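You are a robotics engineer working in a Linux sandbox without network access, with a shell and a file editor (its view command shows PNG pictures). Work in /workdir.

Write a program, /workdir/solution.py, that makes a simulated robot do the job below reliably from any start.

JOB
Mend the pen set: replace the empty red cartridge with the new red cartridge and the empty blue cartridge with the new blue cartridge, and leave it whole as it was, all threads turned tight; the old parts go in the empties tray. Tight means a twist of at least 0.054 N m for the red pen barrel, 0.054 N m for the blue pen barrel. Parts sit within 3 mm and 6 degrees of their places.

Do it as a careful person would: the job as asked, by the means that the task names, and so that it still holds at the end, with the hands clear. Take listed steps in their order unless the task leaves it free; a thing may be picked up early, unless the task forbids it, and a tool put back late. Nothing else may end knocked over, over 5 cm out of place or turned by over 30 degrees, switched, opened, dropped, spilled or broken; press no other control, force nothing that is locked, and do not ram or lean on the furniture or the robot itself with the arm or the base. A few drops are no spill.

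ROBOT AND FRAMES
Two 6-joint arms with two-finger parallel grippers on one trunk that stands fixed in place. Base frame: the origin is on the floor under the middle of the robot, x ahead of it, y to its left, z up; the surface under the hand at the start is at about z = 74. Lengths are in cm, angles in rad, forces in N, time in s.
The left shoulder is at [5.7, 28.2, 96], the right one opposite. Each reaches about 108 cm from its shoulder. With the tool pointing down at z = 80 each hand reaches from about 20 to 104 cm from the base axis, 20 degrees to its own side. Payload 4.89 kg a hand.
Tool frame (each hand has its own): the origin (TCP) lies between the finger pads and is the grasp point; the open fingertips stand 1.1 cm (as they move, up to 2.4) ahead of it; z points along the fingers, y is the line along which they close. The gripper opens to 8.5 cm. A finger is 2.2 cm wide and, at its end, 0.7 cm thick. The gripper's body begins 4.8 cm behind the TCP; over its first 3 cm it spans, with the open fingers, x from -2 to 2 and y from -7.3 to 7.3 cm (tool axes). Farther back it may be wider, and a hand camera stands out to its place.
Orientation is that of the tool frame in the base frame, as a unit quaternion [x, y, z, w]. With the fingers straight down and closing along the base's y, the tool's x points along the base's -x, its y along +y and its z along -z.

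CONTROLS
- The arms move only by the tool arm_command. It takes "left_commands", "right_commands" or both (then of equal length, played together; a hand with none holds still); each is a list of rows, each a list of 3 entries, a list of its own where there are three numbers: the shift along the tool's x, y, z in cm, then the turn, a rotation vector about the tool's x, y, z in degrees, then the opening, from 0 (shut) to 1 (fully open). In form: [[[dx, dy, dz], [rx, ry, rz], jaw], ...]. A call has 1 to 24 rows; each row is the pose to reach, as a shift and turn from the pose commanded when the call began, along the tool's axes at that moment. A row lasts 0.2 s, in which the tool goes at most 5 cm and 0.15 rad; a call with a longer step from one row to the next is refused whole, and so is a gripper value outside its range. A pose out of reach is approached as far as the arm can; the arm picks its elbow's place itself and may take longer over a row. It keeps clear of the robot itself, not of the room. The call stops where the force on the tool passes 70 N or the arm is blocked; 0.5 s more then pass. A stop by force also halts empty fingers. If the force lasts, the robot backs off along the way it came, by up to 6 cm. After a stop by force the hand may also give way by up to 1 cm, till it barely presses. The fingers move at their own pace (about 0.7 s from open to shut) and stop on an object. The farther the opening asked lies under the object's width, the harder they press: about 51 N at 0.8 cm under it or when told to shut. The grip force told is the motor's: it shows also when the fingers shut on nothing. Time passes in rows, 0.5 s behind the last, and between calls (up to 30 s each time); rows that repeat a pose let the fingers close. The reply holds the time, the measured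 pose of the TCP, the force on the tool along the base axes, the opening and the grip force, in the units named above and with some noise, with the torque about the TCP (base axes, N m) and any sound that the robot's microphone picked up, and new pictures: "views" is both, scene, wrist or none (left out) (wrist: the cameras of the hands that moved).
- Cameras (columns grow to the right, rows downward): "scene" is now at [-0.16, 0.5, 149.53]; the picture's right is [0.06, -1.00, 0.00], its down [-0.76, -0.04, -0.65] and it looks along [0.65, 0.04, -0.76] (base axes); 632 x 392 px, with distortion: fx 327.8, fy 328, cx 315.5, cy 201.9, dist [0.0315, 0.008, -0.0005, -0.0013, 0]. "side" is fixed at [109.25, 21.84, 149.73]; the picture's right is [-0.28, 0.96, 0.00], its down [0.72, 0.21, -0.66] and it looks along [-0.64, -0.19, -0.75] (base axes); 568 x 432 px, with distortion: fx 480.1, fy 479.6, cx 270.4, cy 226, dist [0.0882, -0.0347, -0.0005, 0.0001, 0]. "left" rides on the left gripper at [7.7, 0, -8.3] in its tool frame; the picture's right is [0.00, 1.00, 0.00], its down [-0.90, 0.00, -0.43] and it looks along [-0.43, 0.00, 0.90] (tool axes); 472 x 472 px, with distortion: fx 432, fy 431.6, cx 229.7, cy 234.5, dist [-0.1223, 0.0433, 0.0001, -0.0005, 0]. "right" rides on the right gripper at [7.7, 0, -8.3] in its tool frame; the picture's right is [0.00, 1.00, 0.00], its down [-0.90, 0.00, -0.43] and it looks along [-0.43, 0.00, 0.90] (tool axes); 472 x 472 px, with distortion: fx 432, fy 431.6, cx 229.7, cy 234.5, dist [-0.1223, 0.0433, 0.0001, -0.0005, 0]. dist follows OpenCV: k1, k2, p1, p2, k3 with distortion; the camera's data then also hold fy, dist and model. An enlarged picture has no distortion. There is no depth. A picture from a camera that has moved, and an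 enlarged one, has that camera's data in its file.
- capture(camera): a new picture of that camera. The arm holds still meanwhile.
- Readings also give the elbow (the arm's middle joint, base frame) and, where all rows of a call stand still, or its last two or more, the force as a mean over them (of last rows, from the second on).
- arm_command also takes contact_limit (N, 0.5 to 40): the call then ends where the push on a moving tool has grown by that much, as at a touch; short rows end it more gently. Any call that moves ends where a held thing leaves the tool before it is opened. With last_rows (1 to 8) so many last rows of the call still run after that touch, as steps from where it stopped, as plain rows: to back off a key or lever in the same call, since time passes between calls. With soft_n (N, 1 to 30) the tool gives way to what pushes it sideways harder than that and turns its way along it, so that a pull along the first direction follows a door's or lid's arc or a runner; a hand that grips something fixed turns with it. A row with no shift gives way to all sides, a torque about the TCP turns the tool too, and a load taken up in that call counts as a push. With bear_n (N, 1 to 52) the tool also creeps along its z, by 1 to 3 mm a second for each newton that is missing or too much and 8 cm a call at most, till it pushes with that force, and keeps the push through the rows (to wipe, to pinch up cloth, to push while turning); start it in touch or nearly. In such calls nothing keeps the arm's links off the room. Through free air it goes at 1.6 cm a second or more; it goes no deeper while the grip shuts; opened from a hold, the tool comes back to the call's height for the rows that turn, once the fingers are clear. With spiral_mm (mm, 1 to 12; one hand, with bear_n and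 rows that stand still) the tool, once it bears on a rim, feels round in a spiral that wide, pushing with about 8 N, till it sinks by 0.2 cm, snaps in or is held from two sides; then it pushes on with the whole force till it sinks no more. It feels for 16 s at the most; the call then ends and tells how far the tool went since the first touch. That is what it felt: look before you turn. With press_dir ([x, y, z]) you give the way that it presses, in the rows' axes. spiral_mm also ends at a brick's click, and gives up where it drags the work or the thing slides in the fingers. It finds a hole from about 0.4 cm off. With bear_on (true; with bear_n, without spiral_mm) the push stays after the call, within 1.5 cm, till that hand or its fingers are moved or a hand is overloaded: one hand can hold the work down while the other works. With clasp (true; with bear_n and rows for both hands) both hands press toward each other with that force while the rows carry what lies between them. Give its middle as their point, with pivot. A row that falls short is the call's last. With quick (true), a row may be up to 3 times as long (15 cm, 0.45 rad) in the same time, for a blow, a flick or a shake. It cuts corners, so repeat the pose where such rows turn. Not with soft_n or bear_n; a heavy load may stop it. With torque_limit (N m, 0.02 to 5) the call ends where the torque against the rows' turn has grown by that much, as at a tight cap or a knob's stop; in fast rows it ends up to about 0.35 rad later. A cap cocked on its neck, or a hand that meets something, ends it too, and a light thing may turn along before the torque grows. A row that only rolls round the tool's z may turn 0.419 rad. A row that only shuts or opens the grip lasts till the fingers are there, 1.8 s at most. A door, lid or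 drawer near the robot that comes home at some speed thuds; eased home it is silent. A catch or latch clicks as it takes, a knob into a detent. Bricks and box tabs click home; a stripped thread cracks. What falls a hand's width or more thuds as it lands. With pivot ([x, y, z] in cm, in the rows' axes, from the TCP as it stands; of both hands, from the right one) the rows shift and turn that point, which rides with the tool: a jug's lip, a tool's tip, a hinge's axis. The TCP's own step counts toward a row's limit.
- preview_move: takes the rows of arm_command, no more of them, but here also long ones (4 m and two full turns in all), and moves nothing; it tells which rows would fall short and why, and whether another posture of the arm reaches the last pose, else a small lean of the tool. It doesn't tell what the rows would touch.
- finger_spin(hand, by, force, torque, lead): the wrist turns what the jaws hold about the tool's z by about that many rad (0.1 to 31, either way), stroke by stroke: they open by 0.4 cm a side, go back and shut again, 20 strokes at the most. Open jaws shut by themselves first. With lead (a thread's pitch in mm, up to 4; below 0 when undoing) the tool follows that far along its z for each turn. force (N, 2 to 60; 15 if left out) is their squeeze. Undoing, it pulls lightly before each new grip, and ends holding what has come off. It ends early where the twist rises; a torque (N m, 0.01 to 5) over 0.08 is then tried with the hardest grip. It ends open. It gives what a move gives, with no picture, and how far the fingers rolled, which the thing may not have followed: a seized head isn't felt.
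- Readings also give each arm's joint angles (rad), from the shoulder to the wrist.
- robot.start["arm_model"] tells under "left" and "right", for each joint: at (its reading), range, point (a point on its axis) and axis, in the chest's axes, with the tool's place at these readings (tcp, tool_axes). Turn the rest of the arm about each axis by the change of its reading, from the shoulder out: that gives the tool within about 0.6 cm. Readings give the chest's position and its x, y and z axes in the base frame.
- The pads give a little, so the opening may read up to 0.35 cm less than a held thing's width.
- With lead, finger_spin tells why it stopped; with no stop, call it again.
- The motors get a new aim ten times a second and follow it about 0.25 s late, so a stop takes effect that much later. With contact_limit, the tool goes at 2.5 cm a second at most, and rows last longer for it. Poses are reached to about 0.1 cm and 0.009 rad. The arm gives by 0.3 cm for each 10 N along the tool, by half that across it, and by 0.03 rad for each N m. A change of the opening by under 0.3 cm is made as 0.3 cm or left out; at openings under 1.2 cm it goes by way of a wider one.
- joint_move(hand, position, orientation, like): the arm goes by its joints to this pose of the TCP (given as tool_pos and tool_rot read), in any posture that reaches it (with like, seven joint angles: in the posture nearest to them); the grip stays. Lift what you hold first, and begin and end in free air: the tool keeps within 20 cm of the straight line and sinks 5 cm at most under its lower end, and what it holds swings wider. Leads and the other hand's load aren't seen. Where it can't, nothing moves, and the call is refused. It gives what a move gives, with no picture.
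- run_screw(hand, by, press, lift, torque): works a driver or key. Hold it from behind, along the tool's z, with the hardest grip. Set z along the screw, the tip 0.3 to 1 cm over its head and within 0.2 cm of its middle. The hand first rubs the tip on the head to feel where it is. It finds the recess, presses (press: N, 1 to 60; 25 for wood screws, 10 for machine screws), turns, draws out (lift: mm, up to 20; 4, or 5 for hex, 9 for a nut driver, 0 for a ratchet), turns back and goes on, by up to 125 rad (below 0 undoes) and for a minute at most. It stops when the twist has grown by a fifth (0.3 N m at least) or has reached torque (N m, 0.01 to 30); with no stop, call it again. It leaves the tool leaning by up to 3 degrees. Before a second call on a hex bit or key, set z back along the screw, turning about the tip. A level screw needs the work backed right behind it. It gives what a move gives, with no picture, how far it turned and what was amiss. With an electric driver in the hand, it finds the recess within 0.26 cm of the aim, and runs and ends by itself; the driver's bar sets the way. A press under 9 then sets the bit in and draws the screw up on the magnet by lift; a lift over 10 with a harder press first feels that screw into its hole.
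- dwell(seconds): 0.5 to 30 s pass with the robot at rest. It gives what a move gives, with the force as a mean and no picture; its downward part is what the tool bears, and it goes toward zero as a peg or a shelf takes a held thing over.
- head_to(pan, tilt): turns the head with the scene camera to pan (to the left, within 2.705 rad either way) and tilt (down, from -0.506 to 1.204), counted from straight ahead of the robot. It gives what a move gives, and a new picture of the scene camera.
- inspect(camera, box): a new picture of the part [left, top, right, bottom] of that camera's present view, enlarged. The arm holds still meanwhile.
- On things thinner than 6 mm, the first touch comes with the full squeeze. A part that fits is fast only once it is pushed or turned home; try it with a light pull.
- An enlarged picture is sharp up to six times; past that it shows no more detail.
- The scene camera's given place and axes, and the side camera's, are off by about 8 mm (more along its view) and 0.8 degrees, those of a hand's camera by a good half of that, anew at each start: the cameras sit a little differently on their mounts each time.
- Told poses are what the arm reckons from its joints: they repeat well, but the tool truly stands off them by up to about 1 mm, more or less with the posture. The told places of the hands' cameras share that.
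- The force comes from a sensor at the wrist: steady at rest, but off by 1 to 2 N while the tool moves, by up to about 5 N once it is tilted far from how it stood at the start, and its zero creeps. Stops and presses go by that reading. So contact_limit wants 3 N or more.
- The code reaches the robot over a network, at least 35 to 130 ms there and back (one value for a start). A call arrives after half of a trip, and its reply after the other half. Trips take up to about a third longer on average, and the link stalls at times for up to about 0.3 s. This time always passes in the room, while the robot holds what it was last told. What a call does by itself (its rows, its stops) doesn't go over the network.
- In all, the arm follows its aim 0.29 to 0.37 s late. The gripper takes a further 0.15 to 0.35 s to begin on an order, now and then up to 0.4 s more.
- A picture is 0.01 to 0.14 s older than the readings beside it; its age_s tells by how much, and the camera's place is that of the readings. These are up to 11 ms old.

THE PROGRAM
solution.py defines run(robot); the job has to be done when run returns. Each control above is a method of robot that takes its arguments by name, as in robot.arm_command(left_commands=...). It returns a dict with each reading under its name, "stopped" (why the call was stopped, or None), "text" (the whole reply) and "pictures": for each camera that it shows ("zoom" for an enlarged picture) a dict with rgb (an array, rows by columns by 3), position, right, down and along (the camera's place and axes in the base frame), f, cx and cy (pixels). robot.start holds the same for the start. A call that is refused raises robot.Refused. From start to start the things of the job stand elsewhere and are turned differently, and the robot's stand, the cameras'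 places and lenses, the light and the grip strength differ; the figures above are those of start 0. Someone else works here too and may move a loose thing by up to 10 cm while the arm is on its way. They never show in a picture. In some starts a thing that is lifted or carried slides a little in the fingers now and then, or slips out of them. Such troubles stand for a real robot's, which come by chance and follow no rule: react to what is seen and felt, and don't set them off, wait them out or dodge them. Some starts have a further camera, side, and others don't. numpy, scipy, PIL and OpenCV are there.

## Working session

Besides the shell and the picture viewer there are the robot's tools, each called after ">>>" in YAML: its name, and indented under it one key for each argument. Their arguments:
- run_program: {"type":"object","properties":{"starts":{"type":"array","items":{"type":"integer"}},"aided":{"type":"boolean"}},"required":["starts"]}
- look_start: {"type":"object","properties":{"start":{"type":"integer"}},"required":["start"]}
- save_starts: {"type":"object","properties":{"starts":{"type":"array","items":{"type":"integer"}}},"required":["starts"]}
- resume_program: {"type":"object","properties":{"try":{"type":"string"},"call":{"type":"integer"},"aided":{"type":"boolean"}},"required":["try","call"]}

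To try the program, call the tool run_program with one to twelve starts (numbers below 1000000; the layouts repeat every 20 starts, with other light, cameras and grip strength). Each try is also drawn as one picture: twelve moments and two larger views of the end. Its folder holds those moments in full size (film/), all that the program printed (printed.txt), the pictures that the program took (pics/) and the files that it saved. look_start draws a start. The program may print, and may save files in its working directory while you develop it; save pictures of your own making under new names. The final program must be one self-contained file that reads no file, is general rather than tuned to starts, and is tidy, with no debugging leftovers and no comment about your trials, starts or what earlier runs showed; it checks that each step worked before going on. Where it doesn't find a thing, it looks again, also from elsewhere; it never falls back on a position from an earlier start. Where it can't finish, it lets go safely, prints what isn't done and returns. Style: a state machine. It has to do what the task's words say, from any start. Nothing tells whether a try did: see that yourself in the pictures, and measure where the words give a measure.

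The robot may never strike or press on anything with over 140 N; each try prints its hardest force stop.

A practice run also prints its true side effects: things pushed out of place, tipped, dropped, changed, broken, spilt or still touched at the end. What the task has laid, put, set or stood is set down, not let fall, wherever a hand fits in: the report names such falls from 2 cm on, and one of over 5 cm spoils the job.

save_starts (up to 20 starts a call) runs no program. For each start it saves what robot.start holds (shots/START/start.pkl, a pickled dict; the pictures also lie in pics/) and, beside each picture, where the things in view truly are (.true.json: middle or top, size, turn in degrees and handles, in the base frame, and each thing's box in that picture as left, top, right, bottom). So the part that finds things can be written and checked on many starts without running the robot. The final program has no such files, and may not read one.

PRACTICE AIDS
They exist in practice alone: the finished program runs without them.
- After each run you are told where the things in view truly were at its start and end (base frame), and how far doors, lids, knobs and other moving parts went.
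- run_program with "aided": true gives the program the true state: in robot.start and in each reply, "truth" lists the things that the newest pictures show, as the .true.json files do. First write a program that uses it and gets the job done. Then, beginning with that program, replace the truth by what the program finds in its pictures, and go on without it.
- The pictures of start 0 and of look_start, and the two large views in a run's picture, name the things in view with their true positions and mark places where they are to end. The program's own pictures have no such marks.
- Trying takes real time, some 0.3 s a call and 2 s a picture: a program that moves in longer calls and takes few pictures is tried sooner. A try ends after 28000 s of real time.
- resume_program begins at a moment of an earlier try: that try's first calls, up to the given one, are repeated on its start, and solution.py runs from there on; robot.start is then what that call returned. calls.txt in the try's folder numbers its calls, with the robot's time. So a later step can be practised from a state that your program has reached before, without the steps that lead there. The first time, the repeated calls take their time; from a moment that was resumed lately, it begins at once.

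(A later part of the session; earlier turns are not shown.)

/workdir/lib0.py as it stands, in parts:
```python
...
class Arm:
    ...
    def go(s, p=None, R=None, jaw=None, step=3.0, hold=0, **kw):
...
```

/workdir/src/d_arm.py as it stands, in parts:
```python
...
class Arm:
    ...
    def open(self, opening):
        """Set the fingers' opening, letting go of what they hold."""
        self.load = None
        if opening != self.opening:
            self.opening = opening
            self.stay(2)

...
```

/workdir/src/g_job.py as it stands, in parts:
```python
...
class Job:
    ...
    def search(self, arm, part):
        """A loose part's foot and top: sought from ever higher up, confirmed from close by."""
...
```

```bash
cd /workdir; cat dev.py; cat h_slips.py; cat build.sh; cat t_find.py; cat ds.py; ls runs | tail -30
```

```text
# ======================================================== dev harness
import time as _time, pickle as _pickle, traceback as _tb
_LOG = open('log.txt', 'w')
_CFG = dict(CFG)
def _log(*a): print(*a, file=_LOG, flush=True)
_TRUE = {}
_PICS = []
_TAG = [None]
def _state(job):
    b = job.bench
    return dict(blocks={k.name: (k.centre, k.yaw) for k in (b.mat,) + b.blocks},
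                parts={p.name: (p.place.name, p.base and p.base.name, p.spot, p.foot, p.last_seen) for p in b.parts})
class _Spy:
    def __init__(s, robot): s._r = robot; s.start = robot.start; s.Refused = robot.Refused; s.n = 0; s.t = 0; s.drop = None; s.carried = 0.0; s.job = None
    def __getattr__(s, name):
        f = getattr(s._r, name)
        def call(**kw):
            if name == 'arm_command' and s.drop is not None:
                h = 'left' if 'left_commands' in kw else 'right'
                arm = getattr(s.job, h)
                if arm.load is not None and s.drop(arm.load) is not None and 'contact_limit' not in kw:
                    rows = kw[h + '_commands']
                    P = np.array([[0, 0, 0]] + [r[0] for r in rows]); cum = s.carried + np.cumsum(np.linalg.norm(np.diff(P, axis=0), axis=1))
                    s.carried = cum[-1]
                    if cum[-1] > s.drop(arm.load):
                        k = int(np.argmax(cum > s.drop(arm.load))); s.dropped(arm.load); s.carried = 0.0
                        rows = (rows + rows[-1:] * 2)[:min(k + 3, 24)]; wide = min(1.0, max(0.3, (arm.span + 1.0) / 8.5))
                        _log(f'   DROP {arm.load.name} at row {k}')
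                        plain(**{h + '_commands': [[r[0], r[1], r[2] if i < k else wide] for i, r in enumerate(rows)]})
                        r = plain(**{h + '_commands': [[[0, 0, 0], [0, 0, 0], 0.0]] * 2})
                        return dict(r, stopped='the held thing left the tool')
                elif all(a.load is None for a in s.job.arms): s.carried = 0.0
            return plain(**kw)
        def plain(**kw):
            s.n += 1
            try: r = f(**kw)
            except s.Refused as e:
                _log(f'  #{s.n} {name} REFUSED {e}'); raise
            s.t = r.get('t', s.t)
            for t in r.get('truth') or []:
                if 'centre' in t: _TRUE[t['name']] = dict(t, when=s.n)
            if name == 'arm_command':
                h = 'left' if 'left_commands' in kw else 'right'; rows = kw[h + '_commands']
                o = {k: v for k, v in kw.items() if not k.endswith('commands') and k != 'press_dir'}
                _log(f"  #{s.n} t{s.t:.0f} {h[0].upper()} n{len(rows)} d{np.round(rows[-1][0], 2).tolist()} r{np.round(rows[-1][1]).tolist()} {o or ''} -> {r[h + '_tool_pos']} F{r.get(h + '_mean force', r[h + '_wrist_force'])} Tz{r[h + '_wrist_torque'][2]} w{r[h + '_grip_width']}/{r[h + '_finger_force']:.0f}",
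                     r.get('heard') or '', ('STOP ' + r['stopped'][:110]) if r['stopped'] else '',
                     ' | '.join(l for l in r['text'].split('\n') if not l.startswith(('left', 'right', 'chest', 'head', 't:')))[:400] if 'spiral_mm' in kw else '')
            else:
                _log(f'  #{s.n} {name} {kw}')
                for k, p in (r.get('pictures') or {}).items():
                    _PICS.append(dict(n=s.n, cam=k, pic=p, tag=_TAG[0], state=_state(s.job), truth=[t for t in r.get('truth') or [] if 'centre' in t]))
            return r
        return call
def _tname(part):
    return part.name.replace(' barrel', ' pen barrel').replace('new ', '')
_locate = Job.locate
def _loc(self, arm, block, spot=np.zeros(2), yaw=0.0):
    v = _locate(self, arm, block, spot, yaw)
    t = _TRUE.get(block.name)
    if t: _log(f"   LOC {block.name} err {np.round(block.centre - t['centre'][:2], 2)} yaw {np.degrees(wrapped(block.yaw - np.radians(t['yaw']), np.pi)):.1f}")
    return v
Job.locate = _loc
_find = find_part
def find_part(views, bench, part, around, reach):
    t0 = _time.time(); e, s = _find(views, bench, part, around, reach); t = _TRUE.get(_tname(part))
    _log(f"   FIND {part.name} reach {reach} fit {s:.2f} mid {np.round(e.mean(0), 2)} slope {np.degrees(np.arccos(unit(e[1] - e[0])[2])):.0f} way {np.degrees(bearing(e[1] - e[0])):.0f} ({_time.time() - t0:.0f}s) TRUE {t and (t['centre'], t['tilt'], t['when'])}")
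    return e, s
_search = Job.search
def _srch(self, arm, part):
    _TAG[0] = f'{part.name}#{self.tries[Step.RECOVER, part]}'
    try: return _search(self, arm, part)
    finally: _TAG[0] = None
Job.search = _srch
_choose = Bench.choose
def _ch(self, choices, spare=None):
    c = _choose(self, choices, spare); s = c[0]
    if np.hypot(*s.pose.lean) > 0 or len(choices) > 30: _log(f"   CHOICE {[k is c for k in choices].index(True)}/{len(choices)} open {s.opening:.1f} at {np.round(s.pose.position, 1)} yaw {s.pose.yaw:.2f} lean {np.round(s.pose.lean, 2)}")
    return c
Bench.choose = _ch
_inked = inked
def inked(view, part, xy, foot):
    v = _inked(view, part, xy, foot); _log(f'   INK {part.name} {v:.2f}'); return v
_solve = solve_mount
def solve_mount(s):
    m, e = _solve(s); _log('   MOUNT', len(s), np.round(m, 4), 'err %.3f' % e); return m, e
def run(robot):
    spy = _Spy(robot); job = spy.job = Job(spy); t0 = _time.time()
    for step, f in list(job.handlers.items()):
        def h(subject, step=step, f=f):
            _log(f'== {step.name} {subject.name} (call {spy.n}, t {spy.t:.0f}, real {_time.time() - t0:.0f})')
            try: f(subject)
            except Exception as e:
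                _log('!!', type(e).__name__, e); raise
        job.handlers[step] = h
    if 'hook' in globals(): hook(job, spy)
    try: job.run()
    except _Stop: pass
    except Exception: _log(_tb.format_exc()); print(_tb.format_exc()[-600:])
    _log(f'== END call {spy.n} t {spy.t:.0f} real {_time.time() - t0:.0f}')
    if _CFG.get('pics', True):
        _pickle.dump(dict(pics=_PICS, mounts={a.name: a.mount for a in job.arms}), open('data.pkl', 'wb'))
class _Stop(Exception): pass
def hook(job, spy):
    rng = np.random.default_rng(int(1000 * abs(spy.start['right_tool_pos'][0]) + 77 * abs(spy.start['left_tool_pos'][1])) + CFG.get('seed', 0))
    plan, now, count = {}, {}, Counter()
    carries = [(p, k) for pen in job.bench.pens for p, k in ((pen.barrel, 1), (pen.barrel, 2), (pen.empty, 1), (pen.new, 1), (pen.new, 1))]
    for i in rng.choice(len(carries), CFG.get('drops', 3), replace=False):
        p, k = carries[i]; plan[p.name, k] = rng.uniform(1.0, 22 if 'empty' in p.name else 36)
    _log('PLAN', plan)
    hold = Arm.hold
    def _hold(self, part, ends=None):
        hold(self, part, ends); spy.carried = 0.0
        if not job.tries[Step.RECOVER, part] > count[part, 'r']: count[part] += 1; now[part] = plan.get((part.name, count[part]))
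        else: now[part] = None
        count[part, 'r'] = job.tries[Step.RECOVER, part]
    Arm.hold = _hold
    spy.drop = lambda part: now.get(part)
    spy.dropped = lambda part: now.pop(part)
#!/bin/bash
# ./build.sh            -> final solution.py
# ./build.sh dev [hook] -> with logging harness (and a hook file)
cd /workdir
cat src/[a-z]_*.py > solution.py
if [ "$1" = dev ]; then echo "CFG = {}" >> solution.py; [ -n "$2" ] && cat "$2" >> solution.py; cat dev.py >> solution.py; fi
python3 -m py_compile solution.py && wc -l solution.py
import sys,time,cv2
from ds import *
import solution as S
from solution import *
from multiprocessing import Pool
def bench_of(d):
    b=Bench(); B={k.name:k for k in (b.mat,)+b.blocks}
    for n,(c,y) in d['state']['blocks'].items(): B[n].centre,B[n].yaw=c,y
    for p in b.parts:
        pl,base,spot,foot,ls=d['state']['parts'][p.name]; p.put(Place[pl],B.get(base),spot,foot); p.last_seen=ls
    return b,next(p for p in b.parts if p.name==d['name'])
def draw(v,part,ends,col):
    im=v.image.astype(np.uint8).copy(); a=unit(ends[1]-ends[0]); ac=unit(np.cross(a,ends.mean(0)-v.position))
    s,r=map(np.array,part.profile)
    P=np.vstack([ends[0]+s[:,None]*a+r[:,None]*ac,(ends[0]+s[:,None]*a-r[:,None]*ac)[::-1]])
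    cv2.polylines(im,[np.round(v.project(P)*16).astype(np.int32)],True,col,1,cv2.LINE_AA,4)
    cv2.circle(im,tuple(v.project(ends[0]).astype(int).tolist()),4,col,-1)
    return im
def one(i):
    d=D[i]; b,part=bench_of(d); t=d['truth']; t0=time.time()
    W=[View(p['pic'],d['mount']) for p in d['wide'][:4]]; Z=[View(p['pic'],d['mount']) for p in d['zoom'][:4]]
    for v in W:
        for k in b.blocks: fit_outline(v,k)
    extra=[(K[j],0.8 if 'barrel' in o['name'] else 0.4) for j,o in enumerate(D[:i]) if o['run']==d['run'] and j in K and part.pen.colour in o['name']]; al=b.alike; b.alike=lambda p: al(p)+extra
    e,s=find_part(W,b,part,part.last_seen,15.0); t1=time.time()-t0
    tilt=lambda e:np.degrees(np.arccos(unit(e[1]-e[0])[2])); yaw=lambda e:np.degrees(bearing(e[1]-e[0]))
    txt='%2d %-7s %-10s t%3d | wide %.2f err %4.2f tilt %3.0f'%(i,d['run'][4:].replace('start','s'),d['name'][:10],t['tilt'],s,np.linalg.norm(e.mean(0)-t['centre']),tilt(e))
    im=draw(W[1],part,e,(255,255,0))
    if len(Z)>=3:
        c=np.array(t['centre'][:2])+0.3
        e2,s2=find_part(Z,b,part,c,5.0); e=e if 1 else e2
        txt+=' | zoom %.2f err %.1f,%.1f tilt %3.0f%s'%(s2,np.linalg.norm((e2.mean(0)-t['centre'])[:2]),e2.mean(0)[2]-t['centre'][2],tilt(e2),' FLIP'*int((e2[1]-e2[0])@(e[1]-e[0])<0))
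        im=draw(Z[1],part,e2,(255,255,0))
    return txt,im,(e2 if len(Z)>=3 else e)
D=load(os.environ.get('PAT','runs/021_*'))
KF='v/known_%s.pkl'%os.environ.get('PAT','runs/021_*')[5:8]; K=pickle.load(open(KF,'rb')) if os.path.exists(KF) else {}
if __name__=='__main__':
    idx=[i for i,d in enumerate(D) if d['truth'] and (len(sys.argv)<2 or sys.argv[1] in d['name'] or str(i) in sys.argv[1:])]
    cv2.setNumThreads(1)
    with Pool(os.cpu_count()) as p: R=p.map(one,idx)
    for t,_,_ in R: print(t)
    K.update({i:r[2] for i,r in zip(idx,R)}); pickle.dump(K,open(KF,'wb'))
    sheet([im for _,im,_ in R],min(8,len(R)),'v/m.png',236 if len(R)>8 else 472,[str(i) for i in idx])
import pickle,glob,numpy as np,os
def tname(n): return n.replace(' barrel',' pen barrel').replace('new ','')
def load(pattern='runs/021_*'):
    out=[]
    for f in sorted(glob.glob(pattern+'/data.pkl')):
        d=pickle.load(open(f,'rb')); G={}
        for p in d['pics']:
            if p.get('tag'): G.setdefault(p['tag'],[]).append(p)
        for tag,ps in G.items():
            wide=[p for p in ps if p['cam']!='zoom']; zoom=[p for p in ps if p['cam']=='zoom']
            T={}
            for p in ps:
                for t in p['truth']: T[t['name']]=t
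            out.append(dict(run=f.split('/')[1],name=tag.split('#')[0],wide=wide,zoom=zoom,T=T,truth=T.get(tname(tag.split('#')[0])),mount=d['mounts'][wide[0]['cam']],state=wide[0]['state']))
    return out
def sheet(ims,cols,out,size=236,labels=None):
    from PIL import Image,ImageDraw
    W=Image.new('RGB',(size*cols,size*((len(ims)+cols-1)//cols)))
    for k,i in enumerate(ims):
        i=Image.fromarray(np.clip(i,0,255).astype(np.uint8)).resize((size,size),Image.LANCZOS)
        if labels: ImageDraw.Draw(i).text((2,2),labels[k],fill=(255,255,0))
        W.paste(i,((k%cols)*size,(k//cols)*size))
    W.save(out)
014_start47
014_start7
015_start0
016_start0
017_start0
018_start0
019_start0
020_start18
020_start8
020_start9
021_start10
021_start11
021_start12
021_start13
021_start14
021_start15
021_start19
021_start2
021_start3
021_start4
021_start5
021_start9
022_start0
022_start1
022_start12
022_start16
022_start19
022_start3
022_start6
022_start7
```

```bash
cd /workdir; cat short.py; for s in 1 12 7; do echo "#### $s"; awk '/^== INSERT/{f=1} /^== (PRESS|SET_DOWN|RECOVER|TAKE|MOUNT)/{f=0} f' runs/022_start$s/log.txt | grep -E "==|LOC|contact_limit|spiral|!!" | cut -c1-420; done
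```

```text
import re,sys
for l in sys.stdin:
    l=l.rstrip().replace('0.0, ','0,').replace('-0,','0,').replace(', ',',').replace('d[0,0,0.0] r[0,0,0.0]','.').replace("'",'').replace(' the force on the tool changed by as much as was asked','').replace('stopped in ','')
    l=re.sub(r'\((left|right) hand\):','',l)
    print(l[:int(sys.argv[1]) if len(sys.argv)>1 else 130])
#### 1
== INSERT new red cartridge (call 132, t 248, real 311)
!! Slipped the new red cartridge slipped from the fingers
== INSERT new red cartridge (call 168, t 304, real 365)
   LOC pen stand err [-0.06  0.14] yaw -0.5
  #174 t313 R n14 d[0.0, 0.0, 2.7] r[0.0, 0.0, -0.0] {'contact_limit': 4.0} -> [62.0, 1.64, 85.23] F[-0.5, -0.4, 0.4] Tz0.0 w0.71/53  STOP stopped in row 8 (right hand): the force on the tool changed by as much as was asked; the commanded pose now l 
  #175 t320 R n4 d[0.0, 0.0, 0.0] r[0.0, 0.0, 0.0] {'bear_n': 8.0, 'spiral_mm': 3.5} -> [61.96, 1.53, 85.11] F[-1.12, -0.78, 7.92] Tz-0.01 w0.71/53  STOP stopped in row 4 (right hand): it sank and bears again, or is held from two sides; the commanded pose is now t the right tool went since the first touch: [-0.05, -0.11, -0.07] | stopped in row 4 (right hand): it sank and bears again, or is held from two sides; the c
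  #176 t327 R n4 d[0.0, 0.0, 0.0] r[0.0, 0.0, 0.0] {'bear_n': 8.0, 'spiral_mm': 3.5} -> [61.94, 1.48, 85.08] F[-0.94, 0.1, 7.85] Tz-0.02 w0.71/53  STOP stopped in row 4 (right hand): it sank and bears again, or is held from two sides; the commanded pose is now t the right tool went since the first touch: [-0.02, -0.07, -0.03] | stopped in row 4 (right hand): it sank and bears again, or is held from two sides; the com
!! Setback the new red cartridge did not go into its place
== INSERT new red cartridge (call 217, t 394, real 458)
   LOC pen stand err [-0.03  0.1 ] yaw -0.5
  #221 t399 R n14 d[0.0, 0.0, 2.7] r[0.0, 0.0, 0.0] {'contact_limit': 4.0} -> [62.0, 1.62, 85.21] F[-0.6, -0.6, 0.3] Tz-0.01 w0.71/53  STOP stopped in row 7 (right hand): the force on the tool changed by as much as was asked; the commanded pose now l 
  #222 t406 R n4 d[0.0, 0.0, 0.0] r[0.0, 0.0, 0.0] {'bear_n': 8.0, 'spiral_mm': 3.5} -> [61.97, 1.53, 84.98] F[-0.83, -1.0, 7.79] Tz-0.01 w0.71/52  STOP stopped in row 4 (right hand): it sank and bears again, or is held from two sides; the commanded pose is now t the right tool went since the first touch: [-0.04, -0.13, -0.08] | stopped in row 4 (right hand): it sank and bears again, or is held from two sides; the co
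  #223 t412 R n4 d[0.0, 0.0, 0.0] r[0.0, 0.0, 0.0] {'bear_n': 8.0, 'spiral_mm': 3.5} -> [61.96, 1.47, 84.95] F[-1.48, 0.36, 7.75] Tz-0.02 w0.71/53  STOP stopped in row 4 (right hand): it sank and bears again, or is held from two sides; the commanded pose is now t the right tool went since the first touch: [-0.02, -0.07, -0.02] | stopped in row 4 (right hand): it sank and bears again, or is held from two sides; the co
!! Setback the new red cartridge did not go into its place
== INSERT new red cartridge (call 261, t 477, real 550)
   LOC pen stand err [-0.04  0.11] yaw -0.5
  #266 t483 R n14 d[0.0, 0.0, 2.7] r[0.0, 0.0, -0.0] {'contact_limit': 4.0} -> [62.0, 1.64, 85.19] F[0.0, -1.9, 0.3] Tz0.0 w0.71/53  STOP stopped in row 7 (right hand): the force on the tool changed by as much as was asked; the commanded pose now l 
  #267 t500 R n4 d[0.0, 0.0, 0.0] r[0.0, 0.0, 0.0] {'bear_n': 8.0, 'spiral_mm': 3.5} -> [61.97, 1.49, 84.73] F[-0.68, -0.72, 7.55] Tz0.0 w0.71/52   the right tool went since the first touch: [-0.03, -0.18, -0.37]
== INSERT new blue cartridge (call 406, t 765, real 964)
   LOC pen stand err [0.12 0.15] yaw -0.3
  #410 t770 R n14 d[0.0, 0.0, 2.7] r[0.0, 0.0, 0.0] {'contact_limit': 4.0} -> [60.82, -6.65, 85.08] F[0.1, -0.6, -1.4] Tz0.01 w0.71/52  STOP stopped in row 7 (right hand): the force on the tool changed by as much as was asked; the commanded pose now l 
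  #411 t785 R n4 d[0.0, 0.0, 0.0] r[0.0, 0.0, 0.0] {'bear_n': 8.0, 'spiral_mm': 3.5} -> [60.75, -6.74, 84.51] F[-0.35, -0.76, 7.73] Tz-0.01 w0.71/52  STOP stopped in row 4 (right hand): it sank and bears again, or is held from two sides; the commanded pose is now t the right tool went since the first touch: [-0.08, -0.12, -0.41] | stopped in row 4 (right hand): it sank and bears again, or is held from two sides; the 
#### 12
== INSERT new red cartridge (call 96, t 199, real 245)
!! Slipped the new red cartridge slipped from the fingers
== INSERT new red cartridge (call 132, t 258, real 318)
   LOC pen stand err [-0.07  0.04] yaw -0.5
  #138 t267 R n14 d[0.0, 0.0, 2.7] r[0.0, 0.0, 0.0] {'contact_limit': 4.0} -> [77.89, -3.98, 85.2] F[0.3, -1.0, -0.8] Tz-0.01 w0.72/39  STOP stopped in row 8 (right hand): the force on the tool changed by as much as was asked; the commanded pose now l 
  #139 t273 R n4 d[0.0, 0.0, 0.0] r[0.0, 0.0, 0.0] {'bear_n': 8.0, 'spiral_mm': 3.5} -> [77.85, -4.09, 85.06] F[-0.69, -0.48, 6.95] Tz-0.03 w0.72/40  STOP stopped in row 4 (right hand): it sank and bears again, or is held from two sides; the commanded pose is now t the right tool went since the first touch: [-0.07, -0.11, -0.08] | stopped in row 4 (right hand): it sank and bears again, or is held from two sides; the 
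  #140 t281 R n4 d[0.0, 0.0, 0.0] r[0.0, 0.0, 0.0] {'bear_n': 8.0, 'spiral_mm': 3.5} -> [77.82, -4.13, 85.02] F[0.22, 0.14, 7.14] Tz-0.01 w0.72/40  STOP stopped in row 4 (right hand): it sank and bears again, or is held from two sides; the commanded pose is now t the right tool went since the first touch: [-0.04, -0.08, -0.03] | stopped in row 4 (right hand): it sank and bears again, or is held from two sides; the co
!! Setback the new red cartridge did not go into its place
== INSERT new red cartridge (call 177, t 348, real 427)
   LOC pen stand err [-0.06  0.03] yaw -0.5
  #181 t354 R n14 d[0.0, 0.0, 2.7] r[0.0, 0.0, -0.0] {'contact_limit': 4.0} -> [77.91, -4.01, 85.14] F[1.4, -0.1, -1.1] Tz0.02 w0.72/39  STOP stopped in row 8 (right hand): the force on the tool changed by as much as was asked; the commanded pose now l 
  #182 t361 R n4 d[0.0, 0.0, 0.0] r[0.0, 0.0, 0.0] {'bear_n': 8.0, 'spiral_mm': 3.5} -> [77.85, -4.12, 85.02] F[0.76, -0.58, 6.97] Tz0.01 w0.72/40  STOP stopped in row 4 (right hand): it sank and bears again, or is held from two sides; the commanded pose is now t the right tool went since the first touch: [-0.08, -0.1, -0.08] | stopped in row 4 (right hand): it sank and bears again, or is held from two sides; the com
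  #183 t369 R n4 d[0.0, 0.0, 0.0] r[0.0, 0.0, 0.0] {'bear_n': 8.0, 'spiral_mm': 3.5} -> [77.87, -3.95, 85.0] F[-0.54, -0.03, 7.06] Tz0.02 w0.72/40  STOP stopped in row 4 (right hand): it sank and bears again, or is held from two sides; the commanded pose is now t the right tool went since the first touch: [0.04, 0.13, -0.04] | stopped in row 4 (right hand): it sank and bears again, or is held from two sides; the comm
!! Setback the new red cartridge did not go into its place
== INSERT new red cartridge (call 219, t 435, real 538)
   LOC pen stand err [-0.05  0.02] yaw -0.5
  #223 t441 R n14 d[0.0, 0.0, 2.7] r[0.0, 0.0, -0.0] {'contact_limit': 4.0} -> [77.97, -4.0, 85.15] F[1.9, -0.3, -0.9] Tz0.01 w0.72/40  STOP stopped in row 9 (right hand): the force on the tool changed by as much as was asked; the commanded pose now l 
  #224 t448 R n4 d[0.0, 0.0, 0.0] r[0.0, 0.0, 0.0] {'bear_n': 8.0, 'spiral_mm': 3.5} -> [77.87, -4.1, 85.03] F[2.58, -0.55, 7.42] Tz0.01 w0.72/40  STOP stopped in row 4 (right hand): it sank and bears again, or is held from two sides; the commanded pose is now t the right tool went since the first touch: [-0.08, -0.1, -0.09] | stopped in row 4 (right hand): it sank and bears again, or is held from two sides; the comm
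  #225 t462 R n4 d[0.0, 0.0, 0.0] r[0.0, 0.0, 0.0] {'bear_n': 8.0, 'spiral_mm': 3.5} -> [77.82, -4.13, 84.72] F[0.3, -0.13, 7.17] Tz-0.01 w0.72/39  STOP stopped in row 4 (right hand): it sank and bears again, or is held from two sides; the commanded pose is now t the right tool went since the first touch: [-0.05, -0.05, -0.29] | stopped in row 4 (right hand): it sank and bears again, or is held from two sides; the co
== INSERT new blue cartridge (call 409, t 825, real 1046)
   LOC pen stand err [-0.05  0.04] yaw -0.6
  #413 t831 R n14 d[0.0, 0.0, 2.7] r[0.0, 0.0, -0.0] {'contact_limit': 4.0} -> [77.48, -12.4, 84.98] F[1.9, -0.5, -0.6] Tz0.03 w0.72/40  STOP stopped in row 10 (right hand): the force on the tool changed by as much as was asked; the commanded pose now  
  #414 t839 R n4 d[0.0, 0.0, 0.0] r[0.0, 0.0, 0.0] {'bear_n': 8.0, 'spiral_mm': 3.5} -> [77.47, -12.31, 84.6] F[0.81, -0.54, 7.14] Tz0.0 w0.72/40  STOP stopped in row 4 (right hand): it sank and bears again, or is held from two sides; the commanded pose is now t the right tool went since the first touch: [0.03, 0.09, -0.32] | stopped in row 4 (right hand): it sank and bears again, or is held from two sides; the comma
#### 7
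== INSERT new red cartridge (call 96, t 190, real 243)
!! Slipped the new red cartridge slipped from the fingers
== INSERT new red cartridge (call 132, t 246, real 313)
   LOC pen stand err [-0.06  0.06] yaw -0.9
  #138 t254 R n14 d[-0.0, 0.0, 2.7] r[0.0, -0.0, -0.0] {'contact_limit': 4.0} -> [72.11, 4.81, 85.02] F[0.0, -0.4, 0.2] Tz0.0 w0.7/50  STOP stopped in row 8 (right hand): the force on the tool changed by as much as was asked; the commanded pose now l 
  #139 t266 R n4 d[0.0, 0.0, 0.0] r[0.0, 0.0, 0.0] {'bear_n': 8.0, 'spiral_mm': 3.5} -> [72.14, 4.95, 84.64] F[-0.19, -0.49, 7.98] Tz0.0 w0.7/51  STOP stopped in row 4 (right hand): it sank and bears again, or is held from two sides; the commanded pose is now t the right tool went since the first touch: [0.02, 0.12, -0.38] | stopped in row 4 (right hand): it sank and bears again, or is held from two sides; the comman
== INSERT new blue cartridge (call 282, t 536, real 753)
!! Slipped the new blue cartridge slipped from the fingers
== INSERT new blue cartridge (call 323, t 596, real 805)
   LOC pen stand err [0.11 0.09] yaw -0.5
  #327 t601 R n14 d[0.0, 0.0, 2.7] r[0.0, 0.0, -0.0] {'contact_limit': 4.0} -> [71.94, -3.58, 85.18] F[0.6, -0.5, -0.5] Tz0.0 w0.7/50  STOP stopped in row 8 (right hand): the force on the tool changed by as much as was asked; the commanded pose now l 
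  #328 t613 R n4 d[0.0, 0.0, 0.0] r[0.0, 0.0, 0.0] {'bear_n': 8.0, 'spiral_mm': 3.5} -> [71.83, -3.68, 84.69] F[0.49, -1.03, 7.9] Tz-0.01 w0.7/51  STOP stopped in row 4 (right hand): it sank and bears again, or is held from two sides; the commanded pose is now t the right tool went since the first touch: [-0.11, -0.13, -0.37] | stopped in row 4 (right hand): it sank and bears again, or is held from two sides; the com
```

```bash
cd /workdir; cat > ins.py <<'E'
import re,sys,glob
for f in sorted(sum((glob.glob(p+'/log.txt') for p in sys.argv[2:]),[])):
    L=open(f).read().split('\n== '); prev=''
    for b in L:
        if b.startswith(sys.argv[1]) and 'contact_limit' in b:
            loc=re.findall(r'LOC .* err (\[.*?\])',b); out=[]
            for l in b.split('\n'):
                if 'contact_limit' in l or 'spiral' in l:
                    m=re.search(r' ([LR]) n.*-> \[(.*?)\]',l); p=[float(x) for x in m[2].split(',')]
                    if not out: p0=p; out.append(f'{m[1]} z{p[2]:.2f}')
                    else: out.append(('s' if 'spiral' in l else 'f')+f'({p[0]-p0[0]:+.2f},{p[1]-p0[1]:+.2f}) {p[2]:.2f}')
            print(f.split('/')[1][:12].replace('start','s'),b.split('(')[0][len(sys.argv[1]):][:10],prev[:7],loc[-1:] ,' '.join(out),'FAIL' if '!!' in b else '')
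        prev=b
E
python3 ins.py INSERT 'runs/018*' 'runs/02[02]*'; python3 ins.py MOUNT 'runs/018*' 'runs/02[02]*';  python3 ins.py PARK 'runs/018*' 'runs/02[02]*'
```

```text
018_s0  new red c TAKE ne ['[-0.1   0.03]'] R z84.99 s(-0.07,-0.11) 84.61 
018_s0  new blue  TAKE ne ['[-0.16  0.07]'] R z84.82 s(+0.00,-0.10) 84.50 
020_s18  new red c TAKE ne ['[-0.11 -0.04]'] R z84.99 s(+0.08,+0.08) 84.56 
020_s18  new blue  TAKE ne ['[-0.04 -0.09]'] R z84.77 s(-0.02,-0.11) 84.44 
020_s8  new red c TAKE ne ['[-0.07  0.1 ]'] R z85.08 s(-0.02,-0.15) 84.67 
020_s8  new blue  TAKE ne ['[-0.11  0.16]'] R z85.12 s(+0.01,-0.14) 84.97 s(-0.05,-0.02) 84.65 
022_s0  new red c TAKE ne ['[-0.06  0.08]'] R z85.13 s(-0.05,-0.10) 84.72 
022_s1  new red c RECOVER ['[-0.06  0.14]'] R z85.23 s(-0.04,-0.11) 85.11 s(-0.06,-0.16) 85.08 FAIL
022_s1  new red c RECOVER ['[-0.03  0.1 ]'] R z85.21 s(-0.03,-0.09) 84.98 s(-0.04,-0.15) 84.95 FAIL
022_s1  new red c RECOVER ['[-0.04  0.11]'] R z85.19 s(-0.03,-0.15) 84.73 
022_s1  new blue  TAKE ne ['[0.12 0.15]'] R z85.08 s(-0.07,-0.09) 84.51 
022_s12  new red c RECOVER ['[-0.07  0.04]'] R z85.20 s(-0.04,-0.11) 85.06 s(-0.07,-0.15) 85.02 FAIL
022_s12  new red c RECOVER ['[-0.06  0.03]'] R z85.14 s(-0.06,-0.11) 85.02 s(-0.04,+0.06) 85.00 FAIL
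022_s12  new red c RECOVER ['[-0.05  0.02]'] R z85.15 s(-0.10,-0.10) 85.03 s(-0.15,-0.13) 84.72 
022_s12  new blue  TAKE ne ['[-0.05  0.04]'] R z84.98 s(-0.01,+0.09) 84.60 
022_s19  new red c RECOVER ['[-0.02 -0.01]'] R z84.97 s(-0.05,-0.06) 84.60 
022_s3  new red c TAKE ne ['[-0.1   0.05]'] L z84.96 s(+0.04,-0.06) 84.57 
022_s6  new red c TAKE ne ['[-0.05 -0.03]'] R z84.99 s(-0.07,-0.05) 84.54 
022_s7  new red c RECOVER ['[-0.06  0.06]'] R z85.02 s(+0.03,+0.14) 84.64 
022_s7  new blue  RECOVER ['[0.11 0.09]'] R z85.18 s(-0.11,-0.10) 84.69 
018_s0  red barre TAKE re ['[0.02 0.06]'] L z85.42 
018_s0  blue barr TAKE bl ['[0.07 0.07]'] L z85.38 
020_s18  red barre TAKE re ['[ 0.04 -0.16]'] L z88.19 s(+0.02,+0.44) 85.64 s(+0.11,+0.08) 85.24 
020_s18  blue barr TAKE bl ['[ 0.04 -0.13]'] L z85.74 s(-0.13,-0.05) 85.33 
020_s8  red barre TAKE re ['[-0.04 -0.11]'] L z85.70 s(-0.10,-0.09) 85.31 
020_s8  blue barr TAKE bl ['[-0.02 -0.04]'] L z85.39 
022_s0  red barre RECOVER ['[0.02 0.07]'] L z85.40 
022_s1  red barre TAKE re ['[-0.1   0.08]'] L z88.25 s(+0.16,-0.13) 85.30 
022_s1  blue barr TAKE bl ['[0.05 0.09]'] L z85.65 s(-0.31,-0.13) 85.28 
022_s12  red barre RECOVER ['[-0.05 -0.07]'] L z85.43 
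022_s12  blue barr RECOVER ['[-0.04  0.05]'] R z85.35 
022_s19  red barre TAKE re ['[-0.04 -0.07]'] L z85.81 s(-0.05,+0.08) 85.38 
022_s3  red barre MOUNT r ['[-0.07  0.03]'] L z87.60 s(+0.16,+0.10) 87.22 s(+0.06,+0.09) 87.22 FAIL
022_s3  red barre RECOVER ['[-0.05  0.03]'] L z85.42 
022_s6  red barre MOUNT r ['[-0.04  0.07]'] L z88.52 s(+0.09,+0.04) 88.10 s(-0.06,+0.08) 88.10 FAIL
022_s7  red barre TAKE re ['[-0.15  0.09]'] L z85.68 s(+0.10,-0.05) 85.28 
022_s7  blue barr RECOVER ['[-0.03  0.1 ]'] L z85.27 
018_s0  red barre UNSCREW ['[-0.01  0.09]'] L z79.98 
018_s0  blue barr UNSCREW ['[0.02 0.08]'] L z80.01 
020_s18  red barre UNSCREW ['[ 0.04 -0.01]'] L z80.02 
020_s18  blue barr UNSCREW ['[-0.02 -0.03]'] L z80.03 
020_s8  red barre UNSCREW ['[0.03 0.06]'] L z79.94 
020_s8  blue barr UNSCREW ['[-0.03  0.02]'] L z79.94 
020_s9  red barre UNSCREW ['[-0.06  0.02]'] L z79.94 
022_s0  red barre UNSCREW ['[0.01 0.06]'] L z80.00 
022_s1  red barre UNSCREW ['[-0.09  0.12]'] L z80.04 
022_s1  blue barr UNSCREW ['[-0.04  0.11]'] L z79.95 
022_s12  red barre UNSCREW ['[-0.04  0.05]'] L z79.96 
022_s12  blue barr UNSCREW [] R z79.17 
022_s16  red barre RECOVER ['[0.1  0.12]'] L z80.09 
022_s19  red barre UNSCREW ['[ 0.06 -0.03]'] L z80.01 
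022_s19  blue barr UNSCREW ['[-0.01 -0.02]'] L z79.91 
022_s3  red barre UNSCREW ['[0.02 0.04]'] L z79.89 
022_s6  red barre UNSCREW ['[-0.    0.01]'] L z79.94 
022_s7  red barre UNSCREW ['[-0.13  0.16]'] L z79.96 
022_s7  blue barr UNSCREW ['[-0.1   0.07]'] L z79.95 
```

```bash
cd /workdir; cat lib0.py; ls runs/022_start1; sed -n 160,178p runs/022_start1/calls.txt | cut -c1-200; grep -n -E "#1(5[5-9]|6[0-9]|7[0-7]) " runs/022_start1/log.txt | python3 short.py 150; grep -E "FIND" runs/022_start1/log.txt
```

```text
import numpy as np, cv2, pickle
from scipy.spatial.transform import Rotation as Rot
from PIL import Image

def down(yaw_deg=0.0, pitch=0.0):
    return Rot.from_euler('z', yaw_deg, degrees=True) * Rot.from_euler('y', pitch, degrees=True) * Rot.from_quat([0,1,0,0])

class Arm:
    def __init__(s, robot, hand):
        s.r, s.h = robot, hand
        s.last = robot.start
        s.p = np.array(robot.start[hand+'_tool_pos'], float)
        s.R = Rot.from_quat(robot.start[hand+'_tool_rot'])
        s.jaw = min(1.0, robot.start[hand+'_grip_width']/8.5)
    def sync(s):
        s.p = np.array(s.last[s.h+'_tool_pos'], float); s.R = Rot.from_quat(s.last[s.h+'_tool_rot'])
    def go(s, p=None, R=None, jaw=None, step=3.0, hold=0, **kw):
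        p = s.p if p is None else np.array(p, float)
        R = s.R if R is None else R
        jaw = s.jaw if jaw is None else jaw
        while True:
            d = s.R.inv().apply(p - s.p); rv = (s.R.inv()*R).as_rotvec()
            n = max(1, int(np.ceil(max(np.linalg.norm(d)/step, np.linalg.norm(rv)/0.14))))
            m = min(n, 24-hold)
            rows = [[list(d*(i+1)/n), list(np.degrees(rv)*(i+1)/n), jaw] for i in range(m)]
            if m == n: rows += [rows[-1]]*hold
            s.last = s.r.arm_command(**{s.h+'_commands': rows}, **kw)
            s.p = s.p + s.R.apply(d*m/n); s.R = s.R*Rot.from_rotvec(rv*m/n); s.jaw = jaw
            if s.last['stopped']:
                s.sync(); break
            if m == n: break
        return s.last
def show(tag, r, h):
    print(tag, 't', r['t'], r[h+'_tool_pos'], r[h+'_tool_rot'], 'F', r[h+'_wrist_force'], 'T', r[h+'_wrist_torque'], 'w', r[h+'_grip_width'], r[h+'_finger_force'], 'stop', r['stopped'])
def truth(r):
    return {t['name']: t for t in r['truth'] if 'centre' in t} if isinstance(r['truth'], list) else r['truth']
import time
def tr(r, *names):
    for t in r['truth']:
        if any(n in t['name'] for n in names): print('   ', t)
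def brief(r, h='left'):
    o = 'right' if h=='left' else 'left'
    return ' | '.join(l for l in r['text'].split('\n') if not l.startswith((o,'chest','head',h+'_elbow',h+'_joint')))
def mini(tag, r, h):
    extra = {k:v for k,v in r.items() if k not in ('text','pictures','truth','t','stopped') and not k.startswith(('left','right','chest','head','stopped'))}
    print(tag, 't', r['t'], r[h+'_tool_pos'], 'F', r[h+'_wrist_force'], r.get(h+'_mean force',''), 'T', r[h+'_wrist_torque'], 'w', r[h+'_grip_width'], r[h+'_finger_force'], (r['stopped'] or '')[:90], extra or '')
def tr(r, *names):
    for t in r['truth']:
        if t['name'] in names and 'centre' in t: print('   ', t['name'], t['centre'], 'yaw', t['yaw'], 'tilt', t['tilt'], t['foot_top_z'])
calls.txt
data.pkl
film
film.png
log.txt
pics
printed.txt
solution.py
160 290.7 s arm_command
161 292.8 s arm_command
162 294.5 s arm_command
163 296.4 s arm_command
164 298.1 s arm_command
165 299.8 s arm_command
166 301.3 s arm_command
167 303.0 s arm_command
168 304.3 s arm_command
169 305.7 s arm_command
170 308.6 s arm_command
171 309.5 s arm_command
172 309.6 s capture
173 310.8 s arm_command
174 312.8 s arm_command
175 320.3 s arm_command
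176 326.7 s arm_command
177 328.7 s arm_command
178 330.5 s arm_command
196:  #155 capture {camera: right}
197:  #156 inspect {camera: right,box: [170,166,275,271]}
198:  #157 t289 R n12 d[-2.49,-2.96,0.0] r[0,0,-80.0]  -> [63.96,-28.52,92.79] F[-0.8,0.2,0.6] Tz-0.01 w8.53/0
199:  #158 capture {camera: right}
200:  #159 inspect {camera: right,box: [173,167,278,272]}
202:  #160 t291 L n1 d[-0.47,0.03,0.0] r[0,0,0.0]  -> [52.1,40.29,105.91] F[-0.1,-0.1,0.1] Tz0.01 w1.67/0
203:  #161 t293 R n2 .  -> [63.97,-28.51,92.8] F[-0.5,0.16,0.43] Tz-0.01 w2.01/0
204:  #162 t294 R n5 d[-3.11,0.04,10.74] r[0,0,30.0]  -> [62.34,-25.87,82.02] F[0,0,0.8] Tz-0.01 w2.01/0
205:  #163 t296 R n6 d[0,0,2.8] r[0,0,0.0] {contact_limit: 4.0} -> [62.38,-25.9,79.27] F[0.1,-0.4,0.4] Tz0.0 w2.01/0
206:  #164 t298 R n2 .  -> [62.4,-25.9,79.29] F[0.24,-0.12,0.63] Tz0.0 w0.71/52
207:  #165 t300 R n2 .  -> [62.4,-25.91,79.29] F[0.05,-0.13,0.33] Tz0.0 w2.01/0
208:  #166 t301 R n4 d[0,0,0.0] r[0,0,90.0]  -> [62.4,-25.79,79.28] F[-0.2,-0.5,0.1] Tz-0.01 w2.01/0
209:  #167 t303 R n2 .  -> [62.4,-25.9,79.29] F[-0.05,-0.09,0.26] Tz-0.01 w0.71/52
210:  #168 t304 R n3 d[0,0,-2.5] r[0,0,-0.0]  -> [62.41,-25.9,81.73] F[-0.1,-0.3,-0.2] Tz-0.02 w0.71/53
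212:  #169 t306 R n3 d[0,0,-11.5] r[0,0,0.0]  -> [62.33,-25.86,93.24] F[-0.2,-0.1,0.2] Tz-0.03 w0.71/52
213:  #170 t309 R n7 d[0.42,27.53,0.0] r[0,0,-0.0]  -> [61.98,1.62,93.31] F[0,-0.4,0.2] Tz-0.03 w0.71/53
214:  #171 t310 R n1 d[0,0,0.46] r[0,0,-0.0]  -> [61.97,1.61,92.79] F[0.1,0.2,0.1] Tz-0.01 w0.71/53
215:  #172 capture {camera: right}
217:  #173 t311 R n2 d[-0.08,0.05,6.6] r[0,0,-0.0]  -> [62.04,1.66,86.18] F[-0.2,-0.7,0.5] Tz0.0 w0.71/53
218:  #174 t313 R n14 d[0,0,2.7] r[0,0,-0.0] {contact_limit: 4.0} -> [62.0,1.64,85.23] F[-0.5,-0.4,0.4] Tz0.0 w0.71/53  STOP row 8 ; the commanded pos
219:  #175 t320 R n4 . {bear_n: 8.0,spiral_mm: 3.5} -> [61.96,1.53,85.11] F[-1.12,-0.78,7.92] Tz-0.01 w0.71/53  STOP row 4  it sank and bears again,or
220:  #176 t327 R n4 . {bear_n: 8.0,spiral_mm: 3.5} -> [61.94,1.48,85.08] F[-0.94,0.1,7.85] Tz-0.02 w0.71/53  STOP row 4  it sank and bears again,or i
221:  #177 t329 R n2 d[-0.04,0.05,-1.42] r[0,0,0.0]  -> [61.92,1.57,86.45] F[0.3,-0.4,0.1] Tz-0.02 w0.71/53
   FIND empty red cartridge reach 15.0 fit 0.76 mid [61.54 16.58 77.12] slope 2 way -32 (1s) TRUE ([61.6, 16.5, 77.1], 0, 94)
   FIND empty red cartridge reach 5.0 fit 1.40 mid [61.56 16.58 77.18] slope 1 way 65 (1s) TRUE ([61.6, 16.5, 77.1], 0, 108)
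   FIND new red cartridge reach 15.0 fit 1.26 mid [ 62.47 -25.86  77.17] slope 14 way 135 (1s) TRUE ([62.4, -26.0, 77.1], 13, 145)
   FIND new red cartridge reach 5.0 fit 1.34 mid [ 62.37 -25.8   77.13] slope 11 way 132 (2s) TRUE ([62.4, -26.0, 77.1], 13, 159)
   FIND new red cartridge reach 15.0 fit 1.44 mid [70.87 -5.5  76.79] slope 0 way -52 (1s) TRUE ([70.8, -5.6, 76.7], 0, 193)
   FIND new red cartridge reach 5.0 fit 1.53 mid [70.89 -5.5  76.82] slope 2 way 173 (1s) TRUE ([70.8, -5.6, 76.7], 0, 207)
   FIND new red cartridge reach 15.0 fit 1.41 mid [ 54.6  -16.52  76.74] slope 0 way 123 (1s) TRUE ([54.6, -16.7, 76.7], 0, 239)
   FIND new red cartridge reach 5.0 fit 1.53 mid [ 54.64 -16.52  76.79] slope 2 way 175 (1s) TRUE ([54.6, -16.7, 76.7], 0, 252)
```

```bash
cd /workdir; cp solution.py /tmp/sol_dev_keep.py; cat lib0.py > solution.py; cat >> solution.py <<'E'
def run(robot):
    L=open('log.txt','w')
    def log(*a): print(*a,file=L,flush=True)
    a=Arm(robot,'right'); a.jaw=0.0
    c=a.p.copy(); R=a.R
    def snap(tag):
        r=robot.capture(camera='right')
        for t in r['truth']:
            if t['name'] in ('red cartridge','pen stand') or 'nib' in t['name']: log(tag,t)
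        return r
    snap('start'); log(c)
    z0=85.65
    a.go([c[0],c[1],z0])
    for dx,dy in [(0,0)]+[(r*np.cos(t),r*np.sin(t)) for r,n in ((0.1,6),(0.2,8),(0.33,8),(0.5,4)) for t in np.arange(n)*2*np.pi/n]:
        a.go([c[0]+dx,c[1]+dy,z0],R,step=0.3,hold=1); p0=np.array(a.last['right_tool_pos'])
        r=a.go([c[0]+dx,c[1]+dy,84.0],R,step=0.1,contact_limit=4.0); p=np.array(r['right_tool_pos'])
        log('probe %+.2f %+.2f'%(dx,dy),'from',np.round(p0-c,2)[:2],'to',np.round(p-c,2)[:2],'z',p[2],'F',r['right_wrist_force'],r['right_grip_width'],(r['stopped'] or '')[-120:] if dx==dy==0 else '')
        if dx==dy==0: snap('touch')
        a.go([p[0],p[1],z0],R,step=0.4)
    snap('end')
E
```

```text
(no output)
```

>>> resume_program:
  try: "022_start1"
  call: 173
  aided: true

```text
start 1: the program ran to its end; ended at 418 s after 85 calls; force stops 0; side effects: tp ink red is still touched; picture: runs/023_start1/film.png
truly, at the start (base frame, cm): pen stand middle [61.3, -2.6, 77.3], turned -99.0 degrees; red nib section middle [61.9, 1.6, 79.3], turned -99.0 degrees; red cartridge middle [62.4, -26.3, 77.1], turned -90.0 degrees; red pen barrel middle [61.9, 1.6, 84.2], turned -99.0 degrees; blue nib section middle [60.6, -6.7, 79.3], turned -99.0 degrees; blue cartridge middle [66.8, -18.2, 77.1], turned -90.0 degrees; blue pen barrel middle [60.6, -6.7, 84.2], turned -99.0 degrees; empties tray top [60.1, 18.2, 75.2], turned -90.0 degrees; black cartridge middle [62.4, -22.3, 77.1], turned -90.0 degrees; green cartridge middle [62.4, -18.3, 77.1], turned -90.0 degrees; cartridge holder middle [64.6, -22.2, 75.6], turned -90.0 degrees; empties tray middle [60.1, 18.2, 76.0], turned -90.0 degrees; barrel rest middle [70.1, 18.3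, 76.2], turned -90.0 degrees; tester pen leaflet middle [89.2, 0.3, 87.3], turned -91.0 degrees; teal work mat middle [63.6, -1.7, 74.4], turned -90.0 degrees
truly, at the end (base frame, cm): pen stand middle [61.4, -2.5, 77.3], turned -99.0 degrees; red nib section middle [62.0, 1.6, 79.3], turned -99.0 degrees; red cartridge middle [62.0, 1.1, 83.4], turned -76.0 degrees; red pen barrel middle [70.1, 21.4, 79.2], turned 152.0 degrees; blue nib section middle [60.7, -6.7, 79.3], turned -99.0 degrees; blue cartridge middle [66.9, -18.0, 77.1], turned -90.0 degrees; blue pen barrel middle [60.7, -6.7, 84.2], turned -99.0 degrees; empty red cartridge middle [60.2, 18.4, 75.6], turned -89.0 degrees; empties tray top [60.1, 18.3, 75.2], turned -90.0 degrees; teal work mat middle [63.6, -1.7, 74.4], turned -90.0 degrees; empties tray middle [60.1, 18.3, 76.0], turned -90.0 degrees; green cartridge middle [62.5, -17.9, 77.1], turned -90.0 degrees; barrel rest middle [70.1, 18.3, 76.2], turned -90.0 degrees; black cartridge middle [62.5, -22.0, 77.1], turned -91.0 degrees; cartridge holder middle [64.7, -22.0, 75.6], turned -91.0 degrees; tester pen leaflet middle [89.2, 0.3, 87.3], turned -91.0 degrees
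```

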